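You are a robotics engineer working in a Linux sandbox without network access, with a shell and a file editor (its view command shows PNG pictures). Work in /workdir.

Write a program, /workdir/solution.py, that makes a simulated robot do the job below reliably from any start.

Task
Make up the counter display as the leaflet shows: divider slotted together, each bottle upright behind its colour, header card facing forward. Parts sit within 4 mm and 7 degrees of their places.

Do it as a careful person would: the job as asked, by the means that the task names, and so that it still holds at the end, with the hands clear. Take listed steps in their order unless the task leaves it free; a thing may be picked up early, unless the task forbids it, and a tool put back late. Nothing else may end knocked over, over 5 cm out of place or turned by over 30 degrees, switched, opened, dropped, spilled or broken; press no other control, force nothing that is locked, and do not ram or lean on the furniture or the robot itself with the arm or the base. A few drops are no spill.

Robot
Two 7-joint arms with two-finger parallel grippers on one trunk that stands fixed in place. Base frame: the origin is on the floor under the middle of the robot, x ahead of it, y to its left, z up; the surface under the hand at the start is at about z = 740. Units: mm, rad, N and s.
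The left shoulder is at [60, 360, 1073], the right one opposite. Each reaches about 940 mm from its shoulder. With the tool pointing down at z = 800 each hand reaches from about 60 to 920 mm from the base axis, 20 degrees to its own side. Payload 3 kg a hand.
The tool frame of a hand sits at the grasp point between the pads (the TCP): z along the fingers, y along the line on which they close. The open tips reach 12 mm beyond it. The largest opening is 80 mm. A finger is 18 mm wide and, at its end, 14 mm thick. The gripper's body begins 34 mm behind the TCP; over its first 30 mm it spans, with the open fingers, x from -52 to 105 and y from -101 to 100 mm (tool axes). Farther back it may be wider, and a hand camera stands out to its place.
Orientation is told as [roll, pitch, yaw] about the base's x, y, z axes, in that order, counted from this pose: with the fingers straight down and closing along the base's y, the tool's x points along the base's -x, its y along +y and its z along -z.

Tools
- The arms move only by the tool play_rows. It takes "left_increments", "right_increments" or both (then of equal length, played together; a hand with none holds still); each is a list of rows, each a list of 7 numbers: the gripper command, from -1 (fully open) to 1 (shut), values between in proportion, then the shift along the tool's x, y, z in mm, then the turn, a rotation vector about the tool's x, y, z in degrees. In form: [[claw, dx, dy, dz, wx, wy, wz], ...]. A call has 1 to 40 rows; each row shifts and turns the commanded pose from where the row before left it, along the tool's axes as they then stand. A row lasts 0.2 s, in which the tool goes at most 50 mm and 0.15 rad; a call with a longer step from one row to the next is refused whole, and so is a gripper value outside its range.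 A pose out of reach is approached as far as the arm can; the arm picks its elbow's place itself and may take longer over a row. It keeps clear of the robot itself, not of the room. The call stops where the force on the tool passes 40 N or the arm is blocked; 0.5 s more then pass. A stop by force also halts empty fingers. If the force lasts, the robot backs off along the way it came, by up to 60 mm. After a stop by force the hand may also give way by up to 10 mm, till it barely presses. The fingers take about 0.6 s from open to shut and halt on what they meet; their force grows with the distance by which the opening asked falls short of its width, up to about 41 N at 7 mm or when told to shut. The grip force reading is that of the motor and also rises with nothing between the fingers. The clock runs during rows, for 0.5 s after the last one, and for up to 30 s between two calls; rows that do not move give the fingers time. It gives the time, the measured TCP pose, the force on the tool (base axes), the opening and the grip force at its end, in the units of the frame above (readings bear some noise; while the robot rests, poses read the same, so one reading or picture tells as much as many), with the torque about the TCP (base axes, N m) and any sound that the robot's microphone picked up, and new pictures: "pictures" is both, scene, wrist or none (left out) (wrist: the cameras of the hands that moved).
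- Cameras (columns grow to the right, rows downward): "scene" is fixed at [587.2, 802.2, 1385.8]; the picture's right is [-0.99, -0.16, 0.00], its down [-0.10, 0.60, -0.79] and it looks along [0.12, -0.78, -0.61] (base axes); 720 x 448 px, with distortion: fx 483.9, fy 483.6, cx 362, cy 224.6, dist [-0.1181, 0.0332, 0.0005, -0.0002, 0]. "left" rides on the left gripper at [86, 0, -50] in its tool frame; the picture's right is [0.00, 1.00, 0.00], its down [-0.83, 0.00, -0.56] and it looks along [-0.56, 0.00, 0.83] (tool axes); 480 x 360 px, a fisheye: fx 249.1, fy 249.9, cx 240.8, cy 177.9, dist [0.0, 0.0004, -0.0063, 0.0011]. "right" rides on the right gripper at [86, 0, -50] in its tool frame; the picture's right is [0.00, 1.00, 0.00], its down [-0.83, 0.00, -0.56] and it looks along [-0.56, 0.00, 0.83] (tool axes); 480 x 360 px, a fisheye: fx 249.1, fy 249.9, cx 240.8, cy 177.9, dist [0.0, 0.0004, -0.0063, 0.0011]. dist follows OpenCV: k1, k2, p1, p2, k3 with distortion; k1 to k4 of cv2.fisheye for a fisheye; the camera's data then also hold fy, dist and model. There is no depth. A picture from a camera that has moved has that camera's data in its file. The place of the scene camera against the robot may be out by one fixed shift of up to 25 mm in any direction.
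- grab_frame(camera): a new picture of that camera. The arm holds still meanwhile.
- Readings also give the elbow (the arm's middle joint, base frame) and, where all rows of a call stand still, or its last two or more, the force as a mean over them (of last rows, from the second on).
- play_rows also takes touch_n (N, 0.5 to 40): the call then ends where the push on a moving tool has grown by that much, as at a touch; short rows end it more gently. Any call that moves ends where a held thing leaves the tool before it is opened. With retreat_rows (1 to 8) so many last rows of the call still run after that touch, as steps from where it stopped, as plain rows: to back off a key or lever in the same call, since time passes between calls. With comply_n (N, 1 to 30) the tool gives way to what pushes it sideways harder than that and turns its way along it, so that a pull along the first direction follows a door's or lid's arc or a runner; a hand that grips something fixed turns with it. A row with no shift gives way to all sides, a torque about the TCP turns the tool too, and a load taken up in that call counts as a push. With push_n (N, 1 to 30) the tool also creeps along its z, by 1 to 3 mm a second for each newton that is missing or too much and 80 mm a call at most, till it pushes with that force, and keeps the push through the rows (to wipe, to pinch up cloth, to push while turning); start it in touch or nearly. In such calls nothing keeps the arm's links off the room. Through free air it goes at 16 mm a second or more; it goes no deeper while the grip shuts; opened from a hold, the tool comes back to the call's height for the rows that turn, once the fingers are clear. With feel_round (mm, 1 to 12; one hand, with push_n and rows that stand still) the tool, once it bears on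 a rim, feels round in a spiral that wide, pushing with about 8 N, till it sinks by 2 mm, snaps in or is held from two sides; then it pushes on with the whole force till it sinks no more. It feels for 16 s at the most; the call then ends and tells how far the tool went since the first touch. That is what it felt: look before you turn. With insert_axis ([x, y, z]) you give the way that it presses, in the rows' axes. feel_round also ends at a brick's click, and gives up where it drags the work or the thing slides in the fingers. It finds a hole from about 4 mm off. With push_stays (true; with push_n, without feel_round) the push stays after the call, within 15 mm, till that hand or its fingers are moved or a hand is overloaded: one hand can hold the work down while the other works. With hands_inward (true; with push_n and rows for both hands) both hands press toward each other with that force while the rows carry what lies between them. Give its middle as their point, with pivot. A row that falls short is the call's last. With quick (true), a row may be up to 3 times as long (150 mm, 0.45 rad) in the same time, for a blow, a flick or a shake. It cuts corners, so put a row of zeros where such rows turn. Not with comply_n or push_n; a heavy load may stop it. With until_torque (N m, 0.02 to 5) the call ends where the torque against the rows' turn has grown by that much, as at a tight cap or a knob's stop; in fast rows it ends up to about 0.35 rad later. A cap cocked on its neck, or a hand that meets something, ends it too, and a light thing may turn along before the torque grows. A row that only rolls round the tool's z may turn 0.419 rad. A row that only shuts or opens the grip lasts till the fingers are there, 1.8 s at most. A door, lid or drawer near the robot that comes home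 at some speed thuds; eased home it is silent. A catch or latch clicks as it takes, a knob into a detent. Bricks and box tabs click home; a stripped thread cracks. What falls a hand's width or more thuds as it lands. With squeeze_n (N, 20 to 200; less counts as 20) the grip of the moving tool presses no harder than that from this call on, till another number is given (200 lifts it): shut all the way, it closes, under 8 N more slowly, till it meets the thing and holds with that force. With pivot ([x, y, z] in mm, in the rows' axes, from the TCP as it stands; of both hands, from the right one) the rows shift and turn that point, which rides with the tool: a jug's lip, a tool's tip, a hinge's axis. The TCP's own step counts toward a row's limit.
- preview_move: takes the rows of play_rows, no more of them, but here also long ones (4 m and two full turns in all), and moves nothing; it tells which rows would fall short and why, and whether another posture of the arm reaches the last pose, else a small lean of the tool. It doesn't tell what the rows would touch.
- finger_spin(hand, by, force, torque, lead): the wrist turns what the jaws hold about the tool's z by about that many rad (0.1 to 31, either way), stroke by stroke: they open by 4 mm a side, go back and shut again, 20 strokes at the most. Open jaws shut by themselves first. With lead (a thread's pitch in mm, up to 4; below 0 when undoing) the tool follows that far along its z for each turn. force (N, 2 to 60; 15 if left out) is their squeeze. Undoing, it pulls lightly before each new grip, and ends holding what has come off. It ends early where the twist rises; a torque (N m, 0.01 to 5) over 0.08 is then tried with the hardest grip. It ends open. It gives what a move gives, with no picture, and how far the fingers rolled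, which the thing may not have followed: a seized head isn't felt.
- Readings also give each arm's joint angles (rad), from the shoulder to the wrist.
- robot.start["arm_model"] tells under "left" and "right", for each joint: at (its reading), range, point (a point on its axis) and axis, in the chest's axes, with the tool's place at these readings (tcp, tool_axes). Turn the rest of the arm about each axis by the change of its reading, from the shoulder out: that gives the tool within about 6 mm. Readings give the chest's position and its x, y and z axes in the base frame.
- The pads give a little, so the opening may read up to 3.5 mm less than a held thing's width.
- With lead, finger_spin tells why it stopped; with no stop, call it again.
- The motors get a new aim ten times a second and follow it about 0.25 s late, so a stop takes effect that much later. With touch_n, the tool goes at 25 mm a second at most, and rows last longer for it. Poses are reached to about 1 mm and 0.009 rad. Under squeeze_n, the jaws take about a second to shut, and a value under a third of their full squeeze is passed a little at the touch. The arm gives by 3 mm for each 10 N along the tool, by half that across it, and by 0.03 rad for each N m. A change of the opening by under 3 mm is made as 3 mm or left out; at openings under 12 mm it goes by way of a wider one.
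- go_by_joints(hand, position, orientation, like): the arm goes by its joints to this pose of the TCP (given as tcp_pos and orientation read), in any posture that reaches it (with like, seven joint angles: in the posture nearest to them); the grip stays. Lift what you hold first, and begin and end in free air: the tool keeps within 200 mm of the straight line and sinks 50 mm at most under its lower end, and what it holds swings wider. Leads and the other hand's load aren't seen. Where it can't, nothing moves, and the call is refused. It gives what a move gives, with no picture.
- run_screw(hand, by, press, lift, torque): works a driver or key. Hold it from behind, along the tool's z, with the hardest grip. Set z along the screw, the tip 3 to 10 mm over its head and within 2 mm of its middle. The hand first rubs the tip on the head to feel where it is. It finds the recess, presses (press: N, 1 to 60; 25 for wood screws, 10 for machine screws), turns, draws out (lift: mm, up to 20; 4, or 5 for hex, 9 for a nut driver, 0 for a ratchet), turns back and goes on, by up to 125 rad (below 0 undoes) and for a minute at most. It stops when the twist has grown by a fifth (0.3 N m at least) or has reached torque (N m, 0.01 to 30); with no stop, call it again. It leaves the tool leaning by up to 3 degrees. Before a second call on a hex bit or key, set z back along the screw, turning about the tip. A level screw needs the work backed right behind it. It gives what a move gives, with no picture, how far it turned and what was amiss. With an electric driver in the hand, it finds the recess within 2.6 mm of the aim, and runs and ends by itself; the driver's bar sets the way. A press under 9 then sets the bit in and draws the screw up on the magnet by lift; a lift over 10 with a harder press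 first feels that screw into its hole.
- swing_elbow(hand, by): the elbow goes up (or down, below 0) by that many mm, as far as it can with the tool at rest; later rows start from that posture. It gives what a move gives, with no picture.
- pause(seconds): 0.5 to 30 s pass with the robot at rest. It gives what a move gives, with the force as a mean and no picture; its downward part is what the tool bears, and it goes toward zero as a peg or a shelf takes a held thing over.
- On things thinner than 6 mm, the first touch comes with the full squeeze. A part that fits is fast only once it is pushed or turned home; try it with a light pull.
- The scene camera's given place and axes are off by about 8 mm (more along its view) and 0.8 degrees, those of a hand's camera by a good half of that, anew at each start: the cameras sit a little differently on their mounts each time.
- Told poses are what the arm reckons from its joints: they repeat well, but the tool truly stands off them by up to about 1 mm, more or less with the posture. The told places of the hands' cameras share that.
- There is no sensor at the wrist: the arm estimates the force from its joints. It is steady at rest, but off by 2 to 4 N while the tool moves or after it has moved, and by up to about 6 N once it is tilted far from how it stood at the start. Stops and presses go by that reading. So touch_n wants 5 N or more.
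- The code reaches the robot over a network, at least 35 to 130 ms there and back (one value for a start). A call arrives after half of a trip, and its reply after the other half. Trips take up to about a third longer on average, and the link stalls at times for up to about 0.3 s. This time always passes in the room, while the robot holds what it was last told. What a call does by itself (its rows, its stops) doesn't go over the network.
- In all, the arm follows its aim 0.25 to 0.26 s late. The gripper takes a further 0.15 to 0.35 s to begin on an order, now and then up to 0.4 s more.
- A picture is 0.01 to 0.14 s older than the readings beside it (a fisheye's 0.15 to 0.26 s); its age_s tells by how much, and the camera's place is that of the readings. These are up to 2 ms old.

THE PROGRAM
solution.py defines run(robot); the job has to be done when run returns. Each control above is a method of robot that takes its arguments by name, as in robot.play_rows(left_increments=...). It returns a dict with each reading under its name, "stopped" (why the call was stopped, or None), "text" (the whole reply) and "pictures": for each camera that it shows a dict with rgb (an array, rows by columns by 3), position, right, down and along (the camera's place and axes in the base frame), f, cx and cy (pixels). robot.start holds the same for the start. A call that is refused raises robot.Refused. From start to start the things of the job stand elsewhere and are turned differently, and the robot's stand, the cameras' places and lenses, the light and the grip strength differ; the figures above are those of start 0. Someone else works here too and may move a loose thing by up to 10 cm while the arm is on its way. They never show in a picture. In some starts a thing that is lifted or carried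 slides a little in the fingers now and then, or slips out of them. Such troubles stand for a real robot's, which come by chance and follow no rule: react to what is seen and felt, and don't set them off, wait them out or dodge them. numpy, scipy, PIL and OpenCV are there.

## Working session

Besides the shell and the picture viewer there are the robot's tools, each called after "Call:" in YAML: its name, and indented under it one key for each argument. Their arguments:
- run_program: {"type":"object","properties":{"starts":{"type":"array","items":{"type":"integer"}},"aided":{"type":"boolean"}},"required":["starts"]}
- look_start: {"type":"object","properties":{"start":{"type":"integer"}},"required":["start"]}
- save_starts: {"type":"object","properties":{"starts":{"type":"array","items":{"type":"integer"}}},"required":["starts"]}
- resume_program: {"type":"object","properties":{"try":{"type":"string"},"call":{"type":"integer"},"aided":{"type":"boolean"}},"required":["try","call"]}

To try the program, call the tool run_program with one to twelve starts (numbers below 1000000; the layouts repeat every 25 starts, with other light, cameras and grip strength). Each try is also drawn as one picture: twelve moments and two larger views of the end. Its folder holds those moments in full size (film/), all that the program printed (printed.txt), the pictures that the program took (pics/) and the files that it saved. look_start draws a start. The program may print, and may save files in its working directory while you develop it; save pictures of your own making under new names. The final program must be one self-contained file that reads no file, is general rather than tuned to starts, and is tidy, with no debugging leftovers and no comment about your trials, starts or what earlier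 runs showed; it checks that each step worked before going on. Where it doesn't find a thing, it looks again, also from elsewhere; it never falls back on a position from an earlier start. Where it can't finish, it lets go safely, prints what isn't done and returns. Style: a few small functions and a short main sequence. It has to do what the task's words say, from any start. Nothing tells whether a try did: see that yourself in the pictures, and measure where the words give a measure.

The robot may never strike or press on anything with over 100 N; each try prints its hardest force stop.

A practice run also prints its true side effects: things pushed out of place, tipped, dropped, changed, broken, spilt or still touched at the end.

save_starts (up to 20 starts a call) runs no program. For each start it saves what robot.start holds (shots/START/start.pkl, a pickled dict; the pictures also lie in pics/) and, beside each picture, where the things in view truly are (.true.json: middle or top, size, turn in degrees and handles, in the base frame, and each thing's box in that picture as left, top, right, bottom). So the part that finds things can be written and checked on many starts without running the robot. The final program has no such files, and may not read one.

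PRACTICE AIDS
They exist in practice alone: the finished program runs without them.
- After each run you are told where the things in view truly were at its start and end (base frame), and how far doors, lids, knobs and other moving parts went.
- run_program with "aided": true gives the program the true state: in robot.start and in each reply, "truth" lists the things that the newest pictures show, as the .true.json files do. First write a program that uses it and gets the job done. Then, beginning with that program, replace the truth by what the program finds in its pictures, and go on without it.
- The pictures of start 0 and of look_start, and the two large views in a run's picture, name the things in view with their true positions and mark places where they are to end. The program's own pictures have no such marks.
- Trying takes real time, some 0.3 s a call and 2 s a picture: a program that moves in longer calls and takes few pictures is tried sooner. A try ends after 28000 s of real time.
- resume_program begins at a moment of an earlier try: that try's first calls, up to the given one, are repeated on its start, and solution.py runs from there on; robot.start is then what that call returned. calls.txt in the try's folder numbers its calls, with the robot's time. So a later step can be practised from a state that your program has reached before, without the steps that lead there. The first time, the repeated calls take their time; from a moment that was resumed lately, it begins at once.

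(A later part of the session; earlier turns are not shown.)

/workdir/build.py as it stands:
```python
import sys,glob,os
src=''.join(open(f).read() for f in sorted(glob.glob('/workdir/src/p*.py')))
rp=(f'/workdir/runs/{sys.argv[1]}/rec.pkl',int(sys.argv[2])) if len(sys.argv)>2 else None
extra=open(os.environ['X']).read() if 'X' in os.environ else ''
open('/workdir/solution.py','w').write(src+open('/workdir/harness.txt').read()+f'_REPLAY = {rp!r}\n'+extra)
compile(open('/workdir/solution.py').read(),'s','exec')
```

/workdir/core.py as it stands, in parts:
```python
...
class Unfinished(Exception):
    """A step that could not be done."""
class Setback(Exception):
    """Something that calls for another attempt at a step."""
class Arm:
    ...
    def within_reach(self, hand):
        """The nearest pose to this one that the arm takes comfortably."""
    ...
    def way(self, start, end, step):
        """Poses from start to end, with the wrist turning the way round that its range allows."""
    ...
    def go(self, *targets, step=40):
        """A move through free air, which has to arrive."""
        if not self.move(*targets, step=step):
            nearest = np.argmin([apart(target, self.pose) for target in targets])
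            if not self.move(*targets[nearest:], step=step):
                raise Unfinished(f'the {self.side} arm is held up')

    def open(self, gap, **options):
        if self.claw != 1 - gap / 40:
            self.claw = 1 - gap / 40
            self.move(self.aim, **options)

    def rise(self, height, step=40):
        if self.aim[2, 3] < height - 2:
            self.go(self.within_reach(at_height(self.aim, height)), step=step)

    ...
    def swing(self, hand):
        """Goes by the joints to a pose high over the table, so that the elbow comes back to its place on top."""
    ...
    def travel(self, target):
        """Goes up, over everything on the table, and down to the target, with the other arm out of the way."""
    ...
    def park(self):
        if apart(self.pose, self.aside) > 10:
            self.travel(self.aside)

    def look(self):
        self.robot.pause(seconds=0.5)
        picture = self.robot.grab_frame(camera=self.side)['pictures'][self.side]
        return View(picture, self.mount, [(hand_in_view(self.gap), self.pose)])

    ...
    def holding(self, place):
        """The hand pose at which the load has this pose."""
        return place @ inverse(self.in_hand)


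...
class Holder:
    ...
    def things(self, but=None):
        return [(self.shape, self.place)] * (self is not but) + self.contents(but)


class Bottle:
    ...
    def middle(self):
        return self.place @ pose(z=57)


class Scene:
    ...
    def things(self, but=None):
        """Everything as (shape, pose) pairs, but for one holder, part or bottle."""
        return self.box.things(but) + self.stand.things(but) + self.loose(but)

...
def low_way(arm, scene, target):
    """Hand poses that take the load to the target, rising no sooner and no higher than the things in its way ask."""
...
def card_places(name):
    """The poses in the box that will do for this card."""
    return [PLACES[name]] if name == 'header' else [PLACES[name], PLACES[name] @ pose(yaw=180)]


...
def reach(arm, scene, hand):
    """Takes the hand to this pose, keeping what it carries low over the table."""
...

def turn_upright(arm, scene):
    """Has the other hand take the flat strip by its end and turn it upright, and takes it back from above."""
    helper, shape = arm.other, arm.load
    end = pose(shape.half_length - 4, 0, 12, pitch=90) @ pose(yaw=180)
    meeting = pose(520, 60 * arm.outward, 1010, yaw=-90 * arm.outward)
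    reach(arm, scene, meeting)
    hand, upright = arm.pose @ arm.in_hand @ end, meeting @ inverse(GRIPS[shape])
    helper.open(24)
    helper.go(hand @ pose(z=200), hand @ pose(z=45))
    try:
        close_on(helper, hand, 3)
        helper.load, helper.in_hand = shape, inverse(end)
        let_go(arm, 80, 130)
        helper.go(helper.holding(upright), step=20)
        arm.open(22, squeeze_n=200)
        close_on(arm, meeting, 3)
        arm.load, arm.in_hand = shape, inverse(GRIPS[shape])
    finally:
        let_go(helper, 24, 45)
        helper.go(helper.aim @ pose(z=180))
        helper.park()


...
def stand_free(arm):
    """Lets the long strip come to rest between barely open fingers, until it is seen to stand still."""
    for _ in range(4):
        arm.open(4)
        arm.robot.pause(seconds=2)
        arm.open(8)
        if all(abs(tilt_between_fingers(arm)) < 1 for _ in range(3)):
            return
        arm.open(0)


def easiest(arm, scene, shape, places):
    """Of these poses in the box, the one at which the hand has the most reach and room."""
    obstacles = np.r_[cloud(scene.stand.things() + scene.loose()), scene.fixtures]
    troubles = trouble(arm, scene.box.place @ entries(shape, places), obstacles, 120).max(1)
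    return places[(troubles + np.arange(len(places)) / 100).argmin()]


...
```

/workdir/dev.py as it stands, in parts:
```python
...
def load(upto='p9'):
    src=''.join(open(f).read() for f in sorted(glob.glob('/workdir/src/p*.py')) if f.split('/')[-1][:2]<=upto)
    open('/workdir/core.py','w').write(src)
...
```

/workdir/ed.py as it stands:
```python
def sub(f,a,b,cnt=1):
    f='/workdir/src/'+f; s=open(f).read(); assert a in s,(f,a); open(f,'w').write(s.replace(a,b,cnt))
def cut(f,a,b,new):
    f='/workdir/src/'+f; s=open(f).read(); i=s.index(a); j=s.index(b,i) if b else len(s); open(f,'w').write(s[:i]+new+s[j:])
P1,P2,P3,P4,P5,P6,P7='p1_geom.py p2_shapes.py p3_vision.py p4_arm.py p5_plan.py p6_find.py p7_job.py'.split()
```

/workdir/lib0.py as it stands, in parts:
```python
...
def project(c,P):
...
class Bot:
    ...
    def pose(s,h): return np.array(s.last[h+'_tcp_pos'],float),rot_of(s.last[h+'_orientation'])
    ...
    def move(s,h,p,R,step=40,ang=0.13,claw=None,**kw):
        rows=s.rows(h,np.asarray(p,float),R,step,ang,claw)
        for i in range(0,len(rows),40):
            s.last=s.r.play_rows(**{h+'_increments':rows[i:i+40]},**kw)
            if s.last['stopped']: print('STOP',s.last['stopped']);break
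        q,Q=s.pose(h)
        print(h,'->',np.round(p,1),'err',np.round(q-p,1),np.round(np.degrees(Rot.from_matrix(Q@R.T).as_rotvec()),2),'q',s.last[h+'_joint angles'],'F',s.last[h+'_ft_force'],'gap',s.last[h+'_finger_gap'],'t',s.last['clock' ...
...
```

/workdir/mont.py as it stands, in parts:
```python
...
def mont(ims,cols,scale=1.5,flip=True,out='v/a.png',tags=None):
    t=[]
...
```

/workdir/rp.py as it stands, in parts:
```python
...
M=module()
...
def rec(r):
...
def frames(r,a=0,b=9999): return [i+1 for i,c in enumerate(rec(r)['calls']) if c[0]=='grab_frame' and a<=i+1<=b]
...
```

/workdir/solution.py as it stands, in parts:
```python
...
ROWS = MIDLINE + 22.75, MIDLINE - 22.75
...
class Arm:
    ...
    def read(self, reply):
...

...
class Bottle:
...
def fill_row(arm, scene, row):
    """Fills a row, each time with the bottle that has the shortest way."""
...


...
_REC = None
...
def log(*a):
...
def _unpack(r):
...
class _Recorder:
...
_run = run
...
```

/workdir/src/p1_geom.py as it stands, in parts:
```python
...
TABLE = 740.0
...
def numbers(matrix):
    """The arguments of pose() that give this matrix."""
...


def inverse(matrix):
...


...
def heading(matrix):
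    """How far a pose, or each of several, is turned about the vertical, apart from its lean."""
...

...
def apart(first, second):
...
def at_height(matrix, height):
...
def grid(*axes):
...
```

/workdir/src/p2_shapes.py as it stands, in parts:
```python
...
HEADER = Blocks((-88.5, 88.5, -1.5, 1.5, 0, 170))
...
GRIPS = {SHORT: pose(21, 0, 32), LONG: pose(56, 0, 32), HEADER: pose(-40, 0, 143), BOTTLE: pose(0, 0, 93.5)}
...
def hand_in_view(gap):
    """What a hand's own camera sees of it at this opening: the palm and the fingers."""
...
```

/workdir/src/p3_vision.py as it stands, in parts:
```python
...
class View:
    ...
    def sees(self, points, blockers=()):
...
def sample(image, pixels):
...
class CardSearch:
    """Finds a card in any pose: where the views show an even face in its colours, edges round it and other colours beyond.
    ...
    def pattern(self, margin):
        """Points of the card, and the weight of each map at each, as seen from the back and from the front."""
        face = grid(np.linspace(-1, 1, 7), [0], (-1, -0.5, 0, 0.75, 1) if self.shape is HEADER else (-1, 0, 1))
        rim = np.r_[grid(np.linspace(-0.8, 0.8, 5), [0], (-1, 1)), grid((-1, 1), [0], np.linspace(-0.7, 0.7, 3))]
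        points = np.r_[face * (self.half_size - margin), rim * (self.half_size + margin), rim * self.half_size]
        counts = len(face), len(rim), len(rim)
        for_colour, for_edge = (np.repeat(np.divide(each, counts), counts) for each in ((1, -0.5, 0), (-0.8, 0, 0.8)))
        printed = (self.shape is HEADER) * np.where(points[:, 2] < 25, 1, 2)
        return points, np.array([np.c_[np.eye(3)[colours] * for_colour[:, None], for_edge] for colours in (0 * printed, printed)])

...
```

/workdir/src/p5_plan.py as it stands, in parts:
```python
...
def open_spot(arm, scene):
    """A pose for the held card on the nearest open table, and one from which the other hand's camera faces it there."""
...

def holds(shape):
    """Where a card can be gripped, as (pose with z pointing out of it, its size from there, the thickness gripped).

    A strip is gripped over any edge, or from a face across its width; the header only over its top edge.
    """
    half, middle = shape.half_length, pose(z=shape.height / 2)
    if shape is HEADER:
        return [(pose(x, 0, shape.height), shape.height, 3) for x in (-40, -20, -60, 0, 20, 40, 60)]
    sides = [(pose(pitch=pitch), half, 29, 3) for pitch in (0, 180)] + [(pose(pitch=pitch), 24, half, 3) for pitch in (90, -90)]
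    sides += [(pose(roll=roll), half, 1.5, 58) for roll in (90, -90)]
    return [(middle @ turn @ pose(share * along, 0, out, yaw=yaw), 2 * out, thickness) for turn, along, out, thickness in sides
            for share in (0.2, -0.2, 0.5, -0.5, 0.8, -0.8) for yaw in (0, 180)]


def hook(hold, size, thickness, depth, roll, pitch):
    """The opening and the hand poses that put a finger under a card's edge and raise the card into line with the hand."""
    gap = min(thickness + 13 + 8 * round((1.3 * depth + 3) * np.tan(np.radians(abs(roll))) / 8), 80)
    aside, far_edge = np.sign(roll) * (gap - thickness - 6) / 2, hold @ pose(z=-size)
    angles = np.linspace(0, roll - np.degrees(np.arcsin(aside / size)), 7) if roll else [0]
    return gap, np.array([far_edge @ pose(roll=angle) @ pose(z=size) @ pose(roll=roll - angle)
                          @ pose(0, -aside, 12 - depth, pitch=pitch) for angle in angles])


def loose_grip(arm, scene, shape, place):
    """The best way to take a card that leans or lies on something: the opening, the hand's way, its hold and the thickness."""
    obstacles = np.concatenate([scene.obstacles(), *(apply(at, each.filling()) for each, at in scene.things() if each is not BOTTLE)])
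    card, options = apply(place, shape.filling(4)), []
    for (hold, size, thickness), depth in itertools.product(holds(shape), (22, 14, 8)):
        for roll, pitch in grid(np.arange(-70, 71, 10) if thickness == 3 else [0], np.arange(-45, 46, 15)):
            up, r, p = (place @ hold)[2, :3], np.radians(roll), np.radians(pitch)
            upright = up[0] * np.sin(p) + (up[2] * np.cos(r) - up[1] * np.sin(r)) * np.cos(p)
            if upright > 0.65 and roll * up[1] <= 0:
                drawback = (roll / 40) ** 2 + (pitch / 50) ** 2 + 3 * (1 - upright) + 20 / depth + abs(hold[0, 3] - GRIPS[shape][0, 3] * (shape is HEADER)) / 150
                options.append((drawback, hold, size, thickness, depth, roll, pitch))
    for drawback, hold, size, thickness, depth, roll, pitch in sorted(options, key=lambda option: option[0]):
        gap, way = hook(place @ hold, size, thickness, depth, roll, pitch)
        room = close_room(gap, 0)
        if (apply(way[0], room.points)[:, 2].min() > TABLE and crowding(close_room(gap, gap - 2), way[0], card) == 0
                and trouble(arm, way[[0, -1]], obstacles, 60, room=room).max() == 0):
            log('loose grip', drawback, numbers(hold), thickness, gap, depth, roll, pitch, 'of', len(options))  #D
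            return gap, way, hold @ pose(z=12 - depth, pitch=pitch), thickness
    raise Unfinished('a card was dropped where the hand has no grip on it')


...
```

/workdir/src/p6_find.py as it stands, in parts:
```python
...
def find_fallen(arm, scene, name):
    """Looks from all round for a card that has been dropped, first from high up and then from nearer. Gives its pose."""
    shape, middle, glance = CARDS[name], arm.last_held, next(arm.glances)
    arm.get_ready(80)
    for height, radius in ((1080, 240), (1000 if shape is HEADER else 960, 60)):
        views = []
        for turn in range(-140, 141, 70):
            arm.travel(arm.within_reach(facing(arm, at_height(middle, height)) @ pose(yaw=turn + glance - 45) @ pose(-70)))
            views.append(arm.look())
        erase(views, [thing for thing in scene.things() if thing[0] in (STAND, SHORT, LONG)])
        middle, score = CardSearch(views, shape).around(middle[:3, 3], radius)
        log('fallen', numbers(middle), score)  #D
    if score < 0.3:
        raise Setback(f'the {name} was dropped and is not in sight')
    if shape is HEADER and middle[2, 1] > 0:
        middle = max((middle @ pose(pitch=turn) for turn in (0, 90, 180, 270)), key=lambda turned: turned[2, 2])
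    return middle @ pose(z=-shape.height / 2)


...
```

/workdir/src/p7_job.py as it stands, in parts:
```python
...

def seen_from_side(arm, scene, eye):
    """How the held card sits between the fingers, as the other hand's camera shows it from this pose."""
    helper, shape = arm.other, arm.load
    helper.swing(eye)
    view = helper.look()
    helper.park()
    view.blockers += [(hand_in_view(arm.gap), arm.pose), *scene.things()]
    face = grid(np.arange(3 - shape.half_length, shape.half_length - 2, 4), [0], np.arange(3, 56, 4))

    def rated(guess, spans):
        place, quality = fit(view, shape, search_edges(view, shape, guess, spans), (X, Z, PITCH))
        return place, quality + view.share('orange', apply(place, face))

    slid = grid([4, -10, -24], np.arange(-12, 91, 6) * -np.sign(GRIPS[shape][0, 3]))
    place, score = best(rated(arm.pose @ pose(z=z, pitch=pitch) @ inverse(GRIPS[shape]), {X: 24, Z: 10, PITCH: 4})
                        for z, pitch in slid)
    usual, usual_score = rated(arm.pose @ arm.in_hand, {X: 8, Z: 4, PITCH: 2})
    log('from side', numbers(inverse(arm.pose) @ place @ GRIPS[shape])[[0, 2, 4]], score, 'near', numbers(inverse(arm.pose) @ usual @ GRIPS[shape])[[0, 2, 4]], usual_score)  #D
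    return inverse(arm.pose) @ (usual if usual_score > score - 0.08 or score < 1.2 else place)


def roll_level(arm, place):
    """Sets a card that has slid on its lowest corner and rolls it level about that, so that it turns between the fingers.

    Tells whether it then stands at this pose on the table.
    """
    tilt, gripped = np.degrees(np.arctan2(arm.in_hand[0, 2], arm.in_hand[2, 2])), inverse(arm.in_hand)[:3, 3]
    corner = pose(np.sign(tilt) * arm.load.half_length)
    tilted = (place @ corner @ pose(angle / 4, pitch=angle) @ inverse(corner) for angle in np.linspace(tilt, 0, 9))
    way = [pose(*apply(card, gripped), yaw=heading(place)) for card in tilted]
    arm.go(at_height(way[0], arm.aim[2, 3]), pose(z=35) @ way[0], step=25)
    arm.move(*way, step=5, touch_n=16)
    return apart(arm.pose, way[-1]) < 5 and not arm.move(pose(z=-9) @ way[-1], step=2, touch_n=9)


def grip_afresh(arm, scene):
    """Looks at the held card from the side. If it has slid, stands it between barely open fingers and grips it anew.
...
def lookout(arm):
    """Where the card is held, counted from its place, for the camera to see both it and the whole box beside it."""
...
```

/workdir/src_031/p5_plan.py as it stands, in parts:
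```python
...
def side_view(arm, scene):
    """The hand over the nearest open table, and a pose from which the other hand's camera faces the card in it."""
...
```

```bash
cd /workdir && W=190 ./lg 057 537 700 | head -60
```

```text
537 drawn 0.95 0.33
537 box [568.6 66.4 740.0 0.0 0.0 69.6] stand [689.8 330.2 740.0 0.0 0.0 -86.9]
543 truth (((790.00 509.00 741.00) -50.00 90))
560 fallen [792.1 510.9 740.4 -90.0 0.4 -49.7] 1.17
575 fallen [791.5 510.5 740.4 -89.0 0.4 -49.7] 1.29
575 corner [63.8 0.00 0.28 0.00]
581 truth (((796.00 543.00 741.00) -51.00 90))
583 truth (((796.00 543.00 741.00) -51.00 90))
601 fallen [797.2 545.0 740.8 -90.4 1.0 -51.1] 1.11
616 fallen [796.0 544.3 740.8 -89.1 -0.2 -50.8] 1.28
616 pairs [359.6 487.9 458.0 351.2]
617   l swing [873.5 607.5 990.0 0.0 0.0 -140.8] e [152.2 45.3 9.7 0.0 0.2 -139.9] MISSED
618   l [873.5 607.5 990.0 0.0 0.0 -140.8] e [67.2 17.9 4.9 0.1 -0.1 94.2] g 50.40 F (-0.50 -0.20 -1.00) ASTRAY
619   l [873.5 607.5 990.0 0.0 0.0 -140.8] e [66.2 16.6 4.1 0.1 -0.1 90.2] g 50.40 F (-0.40 -0.80 -0.50) ASTRAY
619 SETBACK the left arm is held up
619 STOPPED experiment over
620 cpu 67.10
```

```bash
cd /workdir && cat x8a.txt; for r in 052 053 054 055; do echo == $r; awk '$1>=545' runs/$r*/log.txt | grep -e truth -e '^[0-9]* step' -e theta | cut -c1-120 | tail -12; done
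```

```text
def experiment(arm, scene, place, t):
    yaw = t['yaw']; yaw = yaw if abs(wrap(yaw - heading(scene.box.place) + 90)) < 90 else yaw + 180
    hinge = pose(*t['centre'][:2], TABLE, yaw=yaw) @ pose(y=85)
    wall = scene.box.place @ pose(-92.5, 0, yaw=-90)
    wall = wall @ pose((inverse(wall) @ hinge @ pose(y=-85))[0, 3])
    log('hinge', numbers(hinge), 'wall', numbers(wall))
    turn = min((pose(yaw=turn) for turn in (0, 180)), key=lambda g: abs(arm.twist(hinge @ g)))
    h0 = hand_on_edge(hinge, 0, 2.5, 2.5, -8) @ turn
    arm.travel(pose(z=40) @ h0)
    arm.go(pose(z=10) @ h0, step=15)
    arm.move(pose(z=-6) @ h0, step=1, touch_n=5)
    dz = arm.aim[2, 3] - h0[2, 3]; log('tip z', dz)
    for leg in (((0, 2.5, 4), (2, 2.5, 6), (10, 2.5, 9)), ((25, 2.5, 13),), ((40, 2.5, 16), (52, 2.5, 18)), ((60, 8, 18), (70, 14, 18), (77, 18, 18))):
        arm.move(*(pose(z=dz) @ hand_on_edge(wall @ pose(y=squeeze), theta, depth, 2.5) @ turn for theta, depth, squeeze in leg), step=6); tru(arm)
    arm.open(0); tru(arm); tru(arm, 'box')
== 052
591 truth (((700.00 278.00 741.00) -73.00 90))
594 truth (((700.00 276.00 743.00) -73.00 90))
597 truth (((700.00 276.00 741.00) -73.00 90))
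600 truth (((700.00 276.00 741.00) -73.00 90))
603 truth (((700.00 276.00 741.00) -73.00 90))
606 truth (((700.00 276.00 741.00) -73.00 90))
609 truth (((700.00 276.00 741.00) -73.00 90))
612 truth (((700.00 276.00 741.00) -73.00 90))
615 truth (((700.00 276.00 741.00) -73.00 90))
618 truth (((700.00 276.00 741.00) -73.00 90))
621 truth (((700.00 276.00 741.00) -73.00 90))
623 truth (((725.00 160.00 752.00) -73.00 0))
== 053
575 truth (((685.00 432.00 741.00) -89.00 90))
583 truth (((680.00 340.00 741.00) -66.00 90))
591 truth (((704.00 260.00 741.00) -74.00 90))
594 truth (((704.00 260.00 741.00) -74.00 90))
597 truth (((704.00 260.00 741.00) -74.00 90))
599 truth (((729.00 144.00 752.00) -74.00 0))
== 054
545 truth (((706.00 1.00 762.00) -98.00 79))
== 055
545 truth (((470.00 -122.00 741.00) 160.00 90))
552 truth (((485.00 -81.00 756.00) 159.00 80))
555 truth (((484.00 -81.00 741.00) 159.00 90))
558 truth (((484.00 -81.00 741.00) 159.00 90))
561 truth (((484.00 -81.00 741.00) 159.00 90))
564 truth (((484.00 -81.00 741.00) 159.00 90))
566 truth (((572.00 75.00 771.00) 69.00 0))
```

```bash
cd /workdir && cat > xh.txt <<'EOF'
# repeated forced drops of held cards (practice only)
import random as _random
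_N = [0]; _LIMIT = 6; _WHICH = ('header',); _SEED = 0; _FRACTION = (0.3, 1.3)
def tru(arm, key):
    key = {'h': 'header', 'l': 'long', 's': 'short'}[key[0]]
    r = arm.robot.grab_frame(camera='scene'); ts = [t for t in r.get('truth') or [] if key in t['name']]
    if ts: log('truth', [(np.array(t['centre']), t['yaw'], t['tilt']) for t in ts])
_insert = insert_card
def insert_card(arm, scene, name):
    if name not in _WHICH or _N[0] >= _LIMIT: return _insert(arm, scene, name)
    _N[0] += 1; _random.seed(_SEED * 100 + _N[0]); f = _random.uniform(*_FRACTION)
    local = easiest(arm, scene, arm.load, card_places(name))
    target = arm.within_reach(arm.holding(scene.box.place @ local @ lookout(arm)))
    arm.other.park(); path = [arm.aim]
    for t in (*low_way(arm, scene, target), target): path += arm.way(path[-1], t, 25)
    k = min(int(f * len(path)), len(path) - 1); tilt = pose(pitch=-np.sign(GRIPS[arm.load][0, 3]) * _random.choice((0, 1, 1)) * _random.uniform(0, 25 if arm.load is HEADER else 45))
    arm.go(*path[1:k + 1], pose(z=8) @ path[k] @ tilt, step=25)
    arm.load = None; arm.claw = 0.7
    arm.move(path[min(k + 1, len(path) - 1)] @ tilt, step=6); arm.robot.pause(seconds=1); arm.rise(arm.aim[2, 3] + 60)
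    log('FORCED', name, f, numbers(inverse(scene.box.place) @ arm.last_held)); tru(arm, name)
    raise Setback('forced')
def persist(step, *arguments):
    for _ in range(10 + 3 * _LIMIT):
        try: return step(*arguments)
        except Setback as setback: reason = setback; log('SETBACK', setback)
    raise Unfinished(reason)
_slot = is_in_slot
def is_in_slot(arm, scene, name):
    if _N[0] and name not in scene.stand.parts and apart(at_height(arm.last_held, TABLE), scene.stand.place) > 200: return False
    return _slot(arm, scene, name)
def stand_back(*a): pass
EOF
(cat xh.txt; echo "_SEED=1; _FRACTION=(0.8,1.3)") > xx.txt; X=xx.txt python build.py 048_start228 537
```

```text
(no output)
```

Call:
resume_program:
  try: "048_start228"
  call: 537
  aided: true

```text
start 228: the program ran to its end; ended at 967 s after 96 calls; force stops 0; side effects: none; picture: runs/058_start228/film.png
truly, at the start (base frame, mm): counter box middle [620.0, 122.0, 771.0], turned 101.0 degrees; long divider strip middle [747.0, 333.0, 777.0], turned -87.0 degrees; short divider strip middle [582.0, 324.0, 777.0], turned -87.0 degrees; short divider strip middle [637.0, 327.0, 777.0], turned -87.0 degrees; short divider strip middle [692.0, 330.0, 777.0], turned -87.0 degrees; header card middle [800.0, 336.0, 833.0], turned -87.0 degrees; blue display bottle middle [496.0, -132.0, 797.0], turned -148.0 degrees; white display bottle middle [488.0, -215.0, 797.0], turned -98.0 degrees; pink display bottle middle [509.0, -339.0, 797.0], turned -86.0 degrees; orange display bottle middle [639.0, -82.0, 797.0], turned -100.0 degrees; blue display bottle middle [575.0, -327.0, 797.0], turned -89.0 degrees; white display bottle middle [720.0, -70.0, 797.0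], turned -100.0 degrees; orange display bottle middle [715.0, -258.0, 797.0], turned -112.0 degrees; pink display bottle middle [774.0, -321.0, 797.0], turned -95.0 degrees; purple display bottle middle [575.0, -232.0, 797.0], turned -67.0 degrees; strip stand middle [692.0, 330.0, 752.0], turned -87.0 degrees
truly, at the end (base frame, mm): counter box middle [569.0, 67.0, 771.0], turned 70.0 degrees; long divider strip middle [572.0, 66.0, 773.0], turned 69.0 degrees; short divider strip middle [572.0, 66.0, 773.0], turned 160.0 degrees; short divider strip middle [556.0, 24.0, 773.0], turned 161.0 degrees; short divider strip middle [588.0, 108.0, 773.0], turned 160.0 degrees; header card middle [435.0, 73.0, 773.0], turned 69.0 degrees; blue display bottle middle [575.0, 137.0, 801.0], turned -62.0 degrees; white display bottle middle [584.0, 37.0, 801.0], turned -2.0 degrees; pink display bottle middle [526.0, 10.0, 801.0], turned 26.0 degrees; orange display bottle middle [559.0, 95.0, 801.0], turned -11.0 degrees; blue display bottle middle [618.0, 122.0, 801.0], turned 22.0 degrees; white display bottle middle [542.0, 54.0, 801.0], turned -9.0 degrees; orange display bottle middle [602.0, 80.0, 801.0], turned -6.0 degrees; pink display bottle middle [570.0, -6.0, 801.0], turned 16.0 degrees; purple display bottle middle [575.0, -232.0, 797.0], turned -67.0 degrees
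Stopped: a card was dropped where the hand has no grip on it.
Not in the display: the header.
```

```bash
cd /workdir && W=150 ./lg 058 537 1500 | grep -v -e 'confirm stand' -e find_card | head -60
```

```text
537 drawn 0.95 0.33
541 FORCED header 1.09 [-39.9 80.6 280.6 -0.1 0.3 -0.3]
542 truth (([490.0 86.0 825.0] 70.00 0))
542 SETBACK forced
558 fallen [490.5 87.7 825.1 0.7 0.0 70.1] 0.49
573 fallen [490.1 86.8 824.8 0.7 -0.1 69.8] 0.70
573 loose grip 0.91 [-40.0 0.0 170.0 0.0 0.0 0.0] 3 16 22 0.00 0.00 of 672
585 from side [-1.7 -16.3 0.0] 1.94 near [-1.5 -16.2 0.1] 1.94
596 from side [-0.2 0.2 -0.2] 1.92 near [-0.8 -0.2 -0.5] 1.91
600 FORCED header 0.87 [-15.6 84.5 280.4 0.1 9.0 -5.5]
601 truth (([435.0 73.0 773.0] 69.00 68))
601 SETBACK forced
617 fallen [434.4 73.1 773.0 68.8 -0.0 69.5] 1.31
632 fallen [434.3 73.4 773.2 111.7 -0.2 -110.5] 1.36
632 STOPPED a card was dropped where the hand has no grip on it
633 cpu 79.38
```

```bash
cd /workdir && cat > e.py <<'EOF'
from ed import *
cut(P5,"def holds(shape)","def hook(",'''def holds(shape):
    """Where a card can be gripped, as (pose with z pointing out of it, its size from there, the thickness gripped).

    That is over any edge, or from a face across a strip's width. The header's front has to face the usual way.
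    """
    x, z = shape.half_length, shape.height / 2
    sides = [(pose(pitch=pitch), x, z, 3) for pitch in (0, 180)] + [(pose(pitch=pitch), z - 5, x, 3) for pitch in (90, -90)]
    sides += [(pose(roll=roll), x, 1.5, shape.height) for roll in (90, -90) if shape is not HEADER]
    return [(pose(z=z) @ turn @ pose(share * along, 0, out, yaw=yaw), 2 * out, thickness) for turn, along, out, thickness in sides
            for share in np.linspace(-0.8, 0.8, 7) for yaw in ((0,) if shape is HEADER else (0, 180))]


''')
sub(P5," + abs(hold[0, 3] - GRIPS[shape][0, 3] * (shape is HEADER)) / 150"," + np.linalg.norm(hold[:3, 3] - (0, 0, shape.height / 2)) / 50")
cut(P6,"    if shape is HEADER and middle[2, 1] > 0","    return middle @ pose(z=-shape","")
cut(P7,"def seen_from_side(","    face = grid",'''def side_view(arm, scene, eye):
    """The held card as the other hand's camera shows it from this pose."""
    arm.other.swing(eye)
    view = arm.other.look()
    arm.other.park()
    view.blockers += [(hand_in_view(arm.gap), arm.pose), *scene.things()]
    return view


def seen_from_side(arm, view):
    """How the held card sits between the fingers."""
    shape = arm.load
''')
sub(P7,"seen_from_side(arm, scene, eye)\n        x,","seen_from_side(arm, side_view(arm, scene, eye))\n        x,")
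sub(P7,'''            arm.open(8)
            arm.go(place @ grip, step=4)
            arm.open(0)
            arm.in_hand = inverse(arm.pose) @ place
    raise Unfinished("a card doesn't stay straight between the fingers")
''','''            shift_grip(arm, place, place @ grip)
    raise Unfinished("a card doesn't stay straight between the fingers")


def turn_header(arm, scene):
    """Sees which way up the header hangs and turns it top up, a quarter turn with each new grip on a corner."""
    place, eye = open_spot(arm, scene)
    reach(arm, scene, at_height(place @ GRIPS[HEADER], TABLE + 260))
    middles = np.array([arm.in_hand @ pose(z=85, pitch=turn) for turn in (0, 90, 180, 270)])
    scores = CardSearch([side_view(arm, scene, eye)], HEADER).scores(arm.pose @ middles, 9)
    arm.in_hand = middles[scores.argmax()] @ pose(z=-85)
    quarters = round(np.degrees(np.arctan2(arm.in_hand[0, 2], arm.in_hand[2, 2])) / 90)
    log('quarters', quarters, scores)  #D
    for count in range(abs(quarters), -1, -1):
        side, (width, height) = np.sign(quarters), (170, 177) if count % 2 else (177, 170)
        standing = place @ pose(z=height / 2, pitch=90 * side * count) @ pose(z=-85)
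        arm.go(*(pose(z=z) @ arm.holding(standing) for z in (95, 20)), step=20)
        arm.move(pose(z=-15) @ arm.holding(standing), step=3, touch_n=7)
        corner = place @ pose(side * (width / 2 - 15), 0, height - 15)
        grips = (corner, corner @ pose(pitch=45 * side)) if count else (place @ GRIPS[HEADER],)
        shift_grip(arm, standing, pose(*arm.aim[:3, 3], yaw=heading(place)), *grips)
        arm.go(pose(z=95 if count else 10) @ arm.aim, step=20)
''')
sub(P7,'''def roll_level(arm, place):''','''def shift_grip(arm, place, *hands):
    """Lets the card stand at this pose between barely open fingers, moves them through these poses and grips again."""
    arm.open(8)
    arm.go(*hands, step=6)
    arm.open(0)
    arm.in_hand = inverse(arm.pose) @ place


def roll_level(arm, place):''')
sub(P7,'''    if shape is HEADER:
        grip_afresh(arm, scene)
''','''    if shape is HEADER:
        turn_header(arm, scene)
''')
sub(P7,"        turn_upright(arm, scene)\n    if arm.load:","        (turn_header if name == 'header' else turn_upright)(arm, scene)\n    if arm.load:")
EOF
python e.py; (cat xh.txt; echo "_SEED=1; _FRACTION=(0.8,1.3)") > xx.txt; X=xx.txt python build.py 058_start228 601; ls runs/058*
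```

```text
calls.txt
film
film.png
log.txt
pics
printed.txt
rec.pkl
solution.py
```

```bash
cd /workdir && cat > inject.txt <<'EOF'
# take over the state of an earlier run's own program at a call (practice only)
import types as _types
def _inject(left, right, scene, path, n):
    m = _types.ModuleType('old'); exec(compile(open(path + '/solution.py').read(), 'old', 'exec'), m.__dict__)
    old, got, f = _pickle.load(open(path + '/rec.pkl', 'rb')), {}, m.make_up_display
    def g(*a): got['s'] = a; f(*a)
    m.make_up_display = g; m._REC = m._Recorder(None, old, n)
    m.let_go_orig = m.let_go
    try: m._run(m._REC)
    except m._End: pass
    shapes = {id(getattr(m, k)): globals()[k] for k in ('SHORT', 'LONG', 'HEADER', 'BOTTLE')}
    for new, was in zip((left, right), got['s']):
        for k in ('mount', 'gains', 'claw', 'in_hand', 'pose', 'gap', 'aim'): setattr(new, k, getattr(was, k))
        new.last_held = getattr(was, 'last_held', got['s'][0].pose); new.load = shapes.get(id(was.load))
    o = got['s'][2]
    for a, b in ((scene.box, o.box), (scene.stand, o.stand)): a.place, a.home, a.settled, a.parts, a.shifted = b.place, b.home, b.settled, b.parts, b.shifted
    scene.bottles = [Bottle(b.colour, b.place) for b in o.bottles]
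    for k in ('slots', 'misses', 'handled', 'homes', 'labels', 'spots', 'fixtures', 'bounds'): setattr(scene, k, getattr(o, k))
    _REC.calls[:] = old['calls'][:n]
def make_up_display(left, right, scene):
    _inject(left, right, scene, *_FROM)
    for name in ('long strip', 'short strip 1', 'short strip 2', 'short strip 3'):
        if name not in scene.box.parts: persist(put_card, left, scene, name)
    for row in range(len(ROWS)):
        if any((row, c) not in scene.box.parts for c in range(4)): fill_row(right, scene, row)
    persist(put_card, left, scene, 'header')
EOF
cat > inj <<'EOF'
#!/bin/bash
# inj RUN N "python overrides" harness files...
d=$(ls -d /workdir/runs/$1* | head -1); n=$2; o=$3; shift 3
(cat inject.txt "$@"; echo "_FROM = ('$d', $n)"; echo -e "$o") > xx.txt
X=xx.txt python build.py $(basename $d) $n && echo $(basename $d) $n
EOF
chmod +x inj; ./inj 058 601 "_SEED=1; _N[0]=2; _FRACTION=(0.8,1.3)" xh.txt
```

```text
058_start228 601
```

Call:
resume_program:
  try: "058_start228"
  call: 601
  aided: true

```text
start 228: the program ran to its end; ended at 1063 s after 71 calls; force stops 0; side effects: none; picture: runs/059_start228/film.png
truly, at the start (base frame, mm): counter box middle [620.0, 122.0, 771.0], turned 101.0 degrees; long divider strip middle [747.0, 333.0, 777.0], turned -87.0 degrees; short divider strip middle [582.0, 324.0, 777.0], turned -87.0 degrees; short divider strip middle [637.0, 327.0, 777.0], turned -87.0 degrees; short divider strip middle [692.0, 330.0, 777.0], turned -87.0 degrees; header card middle [800.0, 336.0, 833.0], turned -87.0 degrees; blue display bottle middle [496.0, -132.0, 797.0], turned -148.0 degrees; white display bottle middle [488.0, -215.0, 797.0], turned -98.0 degrees; pink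 display bottle middle [509.0, -339.0, 797.0], turned -86.0 degrees; orange display bottle middle [639.0, -82.0, 797.0], turned -100.0 degrees; blue display bottle middle [575.0, -327.0, 797.0], turned -89.0 degrees; white display bottle middle [720.0, -70.0, 797.0], turned -100.0 degrees; orange display bottle middle [715.0, -258.0, 797.0], turned -112.0 degrees; pink display bottle middle [774.0, -321.0, 797.0], turned -95.0 degrees; purple display bottle middle [575.0, -232.0, 797.0], turned -67.0 degrees; strip stand middle [692.0, 330.0, 752.0], turned -87.0 degrees
truly, at the end (base frame, mm): counter box middle [569.0, 67.0, 771.0], turned 70.0 degrees; long divider strip middle [572.0, 66.0, 773.0], turned 69.0 degrees; short divider strip middle [572.0, 66.0, 773.0], turned 160.0 degrees; short divider strip middle [556.0, 24.0, 773.0], turned 161.0 degrees; short divider strip middle [588.0, 108.0, 773.0], turned 160.0 degrees; header card middle [425.0, 90.0, 741.0], turned 65.0 degrees; blue display bottle middle [575.0, 137.0, 801.0], turned -62.0 degrees; white display bottle middle [584.0, 37.0, 801.0], turned -2.0 degrees; pink display bottle middle [526.0, 10.0, 801.0], turned 26.0 degrees; orange display bottle middle [559.0, 95.0, 801.0], turned -11.0 degrees; blue display bottle middle [618.0, 122.0, 801.0], turned 22.0 degrees; white display bottle middle [542.0, 54.0, 801.0], turned -9.0 degrees; orange display bottle middle [602.0, 80.0, 801.0], turned -6.0 degrees; pink display bottle middle [570.0, -6.0, 801.0], turned 16.0 degrees; purple display bottle middle [575.0, -232.0, 797.0], turned -67.0 degrees
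solution.py:1522: UserWarning: Gimbal lock detected. Setting third angle to zero since it is not possible to uniquely determine all angles.
  gap, way, hold, thickness = loose_grip(arm, scene, shape, place)
Stopped: a card was dropped where the hand has no grip on it.
Not in the display: the header.
```

```bash
cd /workdir && W=150 ./lg 059 601 1500 | grep -v -e 'confirm stand' -e find_card | head -60
```

```text
616 fallen [434.5 73.3 771.9 68.6 0.5 69.4] 1.27
631 fallen [434.4 73.1 772.9 111.8 0.1 -110.5] 1.38
631 loose grip 5.03 [88.5 0.0 63.7 -0.0 90.0 0.0] 3 56 22 -50.00 15.00 of 1449
639 SETBACK a grip missed
656 fallen [424.6 90.7 740.6 90.4 0.0 -115.0] 1.25
671 fallen [424.8 90.7 741.1 90.1 0.1 65.2] 1.33
671 STOPPED a card was dropped where the hand has no grip on it
672 cpu 83.20
```

```bash
cd /workdir && W=190 ./lg 059 631 641 all; python - <<'EOF'
from rp import *
ims=[view('059',n).rgb.clip(0,255).astype(np.uint8) for n in frames('059',616,631)[-5:]]
r=rec('058')['calls'][600][2]; ims.append(cv2.resize(M._unpack(r)['pictures']['scene']['rgb'][100:330,300:607],(480,360)))
mont(ims,3,0.75,True,'/workdir/v/a.png')
EOF
```

```text
631 fallen [434.4 73.1 772.9 111.8 0.1 -110.5] 1.38
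631 loose grip 5.03 [88.5 0.0 63.7 -0.0 90.0 0.0] 3 56 22 -50.00 15.00 of 1449
632   l [396.8 14.3 1000.4 0.0 -0.1 57.8] e [-0.1 0.1 -0.1 -0.0 0.1 -0.1] g 56.50 F (-0.80 0.20 -1.20) 
633   l swing [415.4 -21.4 990.0 37.4 -10.0 -10.8] e [0.1 -0.1 -0.3 -0.1 -0.1 -0.2] 
634   l [415.4 -21.4 826.8 37.4 -10.0 -10.8] e [0.2 -0.2 -0.5 0.2 0.1 0.1] g 56.50 F (-2.30 1.70 0.30) 
635   l [415.4 -21.3 826.7 37.4 -10.0 -10.8] e [0.4 0.3 -0.1 -0.0 0.0 -0.1] g 56.50 F (-1.90 1.60 0.30) 
636   l [402.6 65.8 898.4 37.4 -10.0 -10.8] e [-0.7 0.4 0.7 -0.0 0.0 -0.1] g 56.50 F (-1.60 2.50 -0.10) 
637   l [402.4 65.8 898.6 37.4 -10.0 -10.8] e [-0.6 0.2 0.7 -0.0 0.0 -0.1] g 0.00 F (-1.50 2.50 -0.10) 
638   l [402.2 65.8 898.8 37.4 -10.0 -10.8] e [-0.5 0.2 0.5 -0.0 0.0 -0.0] g 55.90 F (-1.50 2.50 -0.10) 
639   l [389.6 37.3 937.9 37.4 -10.0 -10.8] e [-0.2 -1.1 0.3 -0.1 -0.0 -0.0] g 55.90 F (-1.20 2.00 1.10) 
639 SETBACK a grip missed
640   l [389.6 37.0 990.0 37.4 -10.0 -10.8] e [-0.2 -0.1 0.4 -0.0 -0.0 -0.0] g 55.90 F (-1.70 1.80 0.40) 
641   l [389.5 37.0 990.1 37.4 -10.0 -10.8] e [-0.2 -0.1 0.4 -0.0 -0.0 -0.0] g 79.90 F (-1.90 1.80 0.50) 
```

View /workdir/v/a.png

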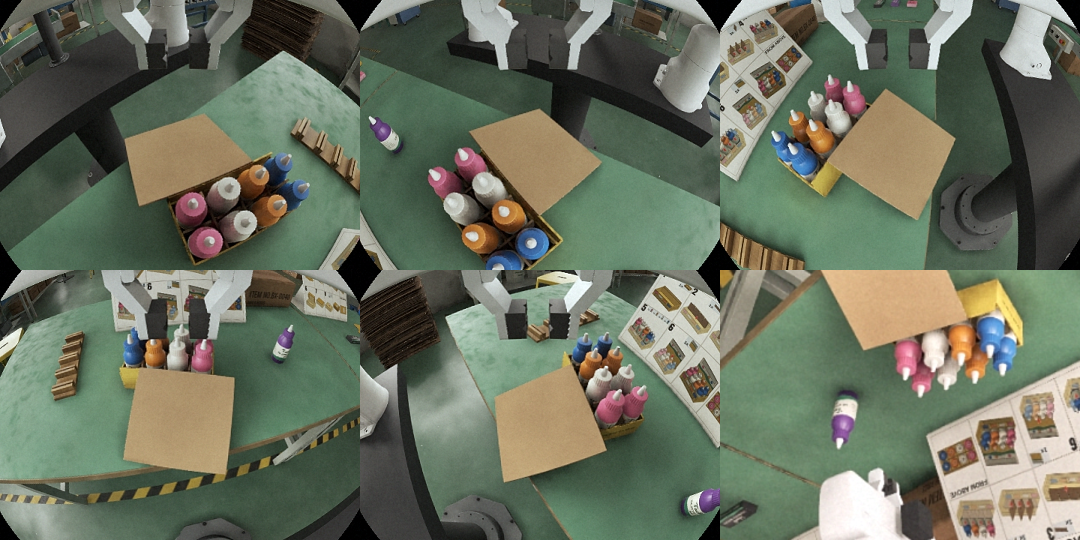

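```bash
cd /workdir && cat > xk.txt <<'EOF'
def pick_up(arm, scene, name):
    place = pose(434.4, 73.1, 772.9, 111.8, 0.1, -110.5) @ pose(z=-85)
    gap, way, hold, thickness = loose_grip(arm, scene, HEADER, place)
    arm.open(gap); arm.travel(way[0] @ pose(z=50))
    for h in way:
        arm.move(h, step=10, touch_n=8); tru(arm, name); arm.look()
    raise Unfinished('over')
EOF
./inj 058 601 "_N[0]=2" xh.txt xk.txt
```

```text
058_start228 601
```

Call:
resume_program:
  try: "058_start228"
  call: 601
  aided: true

```text
start 228: the program ran to its end; ended at 964 s after 33 calls; force stops 0; side effects: none; picture: runs/060_start228/film.png
truly, at the start (base frame, mm): counter box middle [620.0, 122.0, 771.0], turned 101.0 degrees; long divider strip middle [747.0, 333.0, 777.0], turned -87.0 degrees; short divider strip middle [582.0, 324.0, 777.0], turned -87.0 degrees; short divider strip middle [637.0, 327.0, 777.0], turned -87.0 degrees; short divider strip middle [692.0, 330.0, 777.0], turned -87.0 degrees; header card middle [800.0, 336.0, 833.0], turned -87.0 degrees; blue display bottle middle [496.0, -132.0, 797.0], turned -148.0 degrees; white display bottle middle [488.0, -215.0, 797.0], turned -98.0 degrees; pink display bottle middle [509.0, -339.0, 797.0], turned -86.0 degrees; orange display bottle middle [639.0, -82.0, 797.0], turned -100.0 degrees; blue display bottle middle [575.0, -327.0, 797.0], turned -89.0 degrees; white display bottle middle [720.0, -70.0, 797.0], turned -100.0 degrees; orange display bottle middle [715.0, -258.0, 797.0], turned -112.0 degrees; pink display bottle middle [774.0, -321.0, 797.0], turned -95.0 degrees; purple display bottle middle [575.0, -232.0, 797.0], turned -67.0 degrees; strip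 stand middle [692.0, 330.0, 752.0], turned -87.0 degrees
truly, at the end (base frame, mm): counter box middle [569.0, 67.0, 771.0], turned 70.0 degrees; long divider strip middle [572.0, 66.0, 773.0], turned 69.0 degrees; short divider strip middle [572.0, 66.0, 773.0], turned 160.0 degrees; short divider strip middle [556.0, 24.0, 773.0], turned 161.0 degrees; short divider strip middle [588.0, 108.0, 773.0], turned 160.0 degrees; header card middle [424.0, 91.0, 741.0], turned 64.0 degrees; blue display bottle middle [575.0, 137.0, 801.0], turned -62.0 degrees; white display bottle middle [584.0, 37.0, 801.0], turned -2.0 degrees; pink display bottle middle [526.0, 10.0, 801.0], turned 26.0 degrees; orange display bottle middle [559.0, 95.0, 801.0], turned -11.0 degrees; blue display bottle middle [618.0, 122.0, 801.0], turned 22.0 degrees; white display bottle middle [542.0, 54.0, 801.0], turned -9.0 degrees; orange display bottle middle [602.0, 80.0, 801.0], turned -6.0 degrees; pink display bottle middle [570.0, -6.0, 801.0], turned 16.0 degrees; purple display bottle middle [575.0, -232.0, 797.0], turned -67.0 degrees
solution.py:2185: UserWarning: Gimbal lock detected. Setting third angle to zero since it is not possible to uniquely determine all angles.
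  gap, way, hold, thickness = loose_grip(arm, scene, HEADER, place)
Stopped: over.
Not in the display: the header.
```

```bash
cd /workdir && W=150 ./lg 060 601 1500 all | head -22; python - <<'EOF'
from rp import *
c=rec('060')['calls']; ims=[]
for i in range(601,len(c)):
    if c[i][0]=='grab_frame' and c[i][1]['camera']=='left': ims.append(M._unpack(c[i][2])['pictures']['left']['rgb'][:240,80:400])
mont(ims[:4],4,0.9,True,'/workdir/v/a.png')
EOF
```

```text
601 loose grip 5.04 [88.5 0.0 63.7 -0.0 90.0 0.0] 3 56 22 -50.00 15.00 of 1449
602   l [479.9 57.8 1072.2 0.1 8.9 69.6] e [0.2 -0.5 -0.1 0.2 -0.0 -0.1] g 56.50 F (-1.10 1.20 1.10) 
603   l swing [415.4 -21.4 990.0 37.4 -10.1 -10.8] e [0.2 -0.1 0.1 0.4 -0.1 -0.1] 
604   l [415.4 -21.4 826.7 37.4 -10.1 -10.8] e [-0.5 -1.0 1.2 -0.1 0.1 0.0] g 56.50 F (-1.90 2.50 1.50) 
605   l [427.9 7.1 787.6 37.4 -10.1 -10.8] e [-0.5 -1.2 -0.0 -0.2 0.2 -0.0] g 56.50 F (-1.50 2.10 2.10) 
606 truth (([435.0 73.0 773.0] 69.00 68))
609   l [420.8 11.1 807.8 37.4 -10.1 -10.8] e [-0.6 -1.1 -0.1 -0.2 0.0 -0.0] g 56.50 F (-2.20 3.90 0.80) 
610 truth (([432.0 76.0 779.0] 68.00 68))
613   l [414.7 17.7 827.7 37.4 -10.1 -10.8] e [0.1 -0.7 0.1 -0.2 0.1 -0.1] g 56.50 F (-1.70 2.90 0.40) 
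614 truth (([430.0 82.0 788.0] 65.00 68))
617   l [409.8 26.5 847.0 37.4 -10.1 -10.8] e [0.2 -0.6 -0.3 -0.2 0.1 -0.1] g 56.50 F (-0.40 1.50 0.60) 
618 truth (([428.0 89.0 796.0] 63.00 69))
621   l [406.1 37.6 865.4 37.4 -10.1 -10.8] e [0.1 -0.6 0.0 -0.2 0.1 -0.1] g 56.50 F (-0.20 2.30 -1.60) 
622 truth (([424.0 91.0 741.0] 64.00 90))
625   l [403.7 50.7 882.7 37.4 -10.1 -10.8] e [-0.7 -0.4 -0.4 -0.2 0.1 -0.1] g 56.50 F (-0.30 2.40 0.10) 
626 truth (([424.0 91.0 741.0] 64.00 90))
629   l [402.5 65.7 898.5 37.4 -10.1 -10.8] e [0.1 -0.1 -0.3 -0.2 0.0 -0.0] g 56.50 F (-1.90 2.20 0.00) 
630 truth (([424.0 91.0 741.0] 64.00 90))
632 STOPPED over
633   l [402.6 65.7 990.0 37.4 -10.1 -10.8] e [-0.4 0.6 -0.2 -0.3 -0.2 0.2] g 56.50 F (-1.40 2.50 -0.70) 
634   l swing [400.0 500.0 1060.0 0.0 0.0 0.0] e [-0.8 0.6 0.5 0.0 0.1 0.0] 
634 cpu 68.45
```

View /workdir/v/a.png

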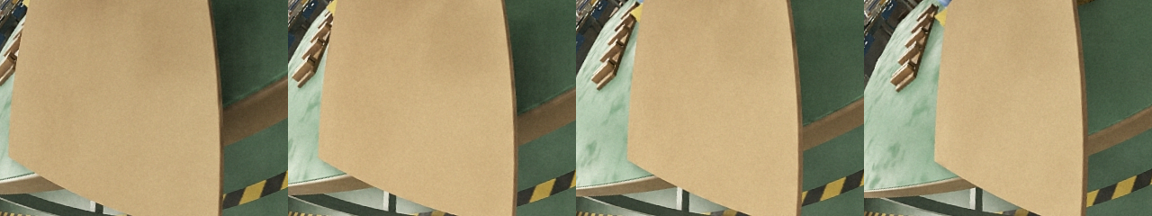

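```bash
cd /workdir && cat > t65.py <<'EOF'
from rp import *
def table_edge(views):
    xs, ys = np.arange(240, 460, 2), np.arange(-250, 600, 10)
    total=0
    for view in views:
        points = grid(xs, ys, [TABLE])
        colours = sample(view.smooth, view.project(points).reshape(len(xs), -1, 2))
        seen = view.sees(points).reshape(len(xs), -1)
        change = np.linalg.norm(colours[2:] - colours[:-2], axis=2) / (colours[2:].mean(2) + 30) * seen[2:] * seen[:-2]
        total = total + change / (change + 0.1)
    trials = grid(np.arange(270, 430, 1), np.arange(-0.12, 0.12, 0.004))
    rows = np.rint((trials[:, :1] + trials[:, 1:] * ys - xs[1]) / 2).astype(int).clip(0, len(total) - 1)
    s = total[rows, np.arange(len(ys))].mean(1)
    return trials[s.argmax()], s.max(), s[np.abs(trials[:,0]+150*trials[:,1]-trials[s.argmax()]@(1,150))>15].max(), total
ims=[]
import glob
for r,a,b in [('059',640,671),('059',602,631),('057',544,575),('056',122,161)]+[(f'048_start{s}',0,60) for s in (228,230,231,232,233,234,235,236,237,239)]:
    vs=[view(r,n) for n in frames(r,a,b) if rec(r)['calls'][n-1][1]['camera']!='scene']
    e,s,s2,t=table_edge(vs); print(r,len(vs),e,round(s,2),round(s2,2))
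    ims.append(cv2.resize(np.uint8(np.dstack([t/t.max()*255]*3)),None,fx=2,fy=2))
mont(ims,7,1,True,'/workdir/v/a.png')
EOF
python t65.py
```

```text
059 10 [367.   0.] 4.11 2.68
059 10 [366.   0.] 4.48 3.03
057 10 [371.   0.] 3.62 1.81
056 10 [323.  -0.] 3.75 2.0
048_start228 16 [372.   0.] 4.23 1.61
048_start230 16 [429.     0.12] 1.58 1.21
048_start231 16 [429.     0.11] 1.13 1.09
048_start232 16 [421.   0.] 4.61 2.08
048_start233 16 [321.   0.] 3.49 2.67
048_start234 16 [429.     0.12] 1.59 1.36
048_start235 16 [429.     0.02] 2.22 1.81
048_start236 16 [429.     0.12] 2.32 1.97
048_start237 16 [372.   0.] 4.04 1.6
048_start239 16 [428.     0.09] 2.11 1.8
```

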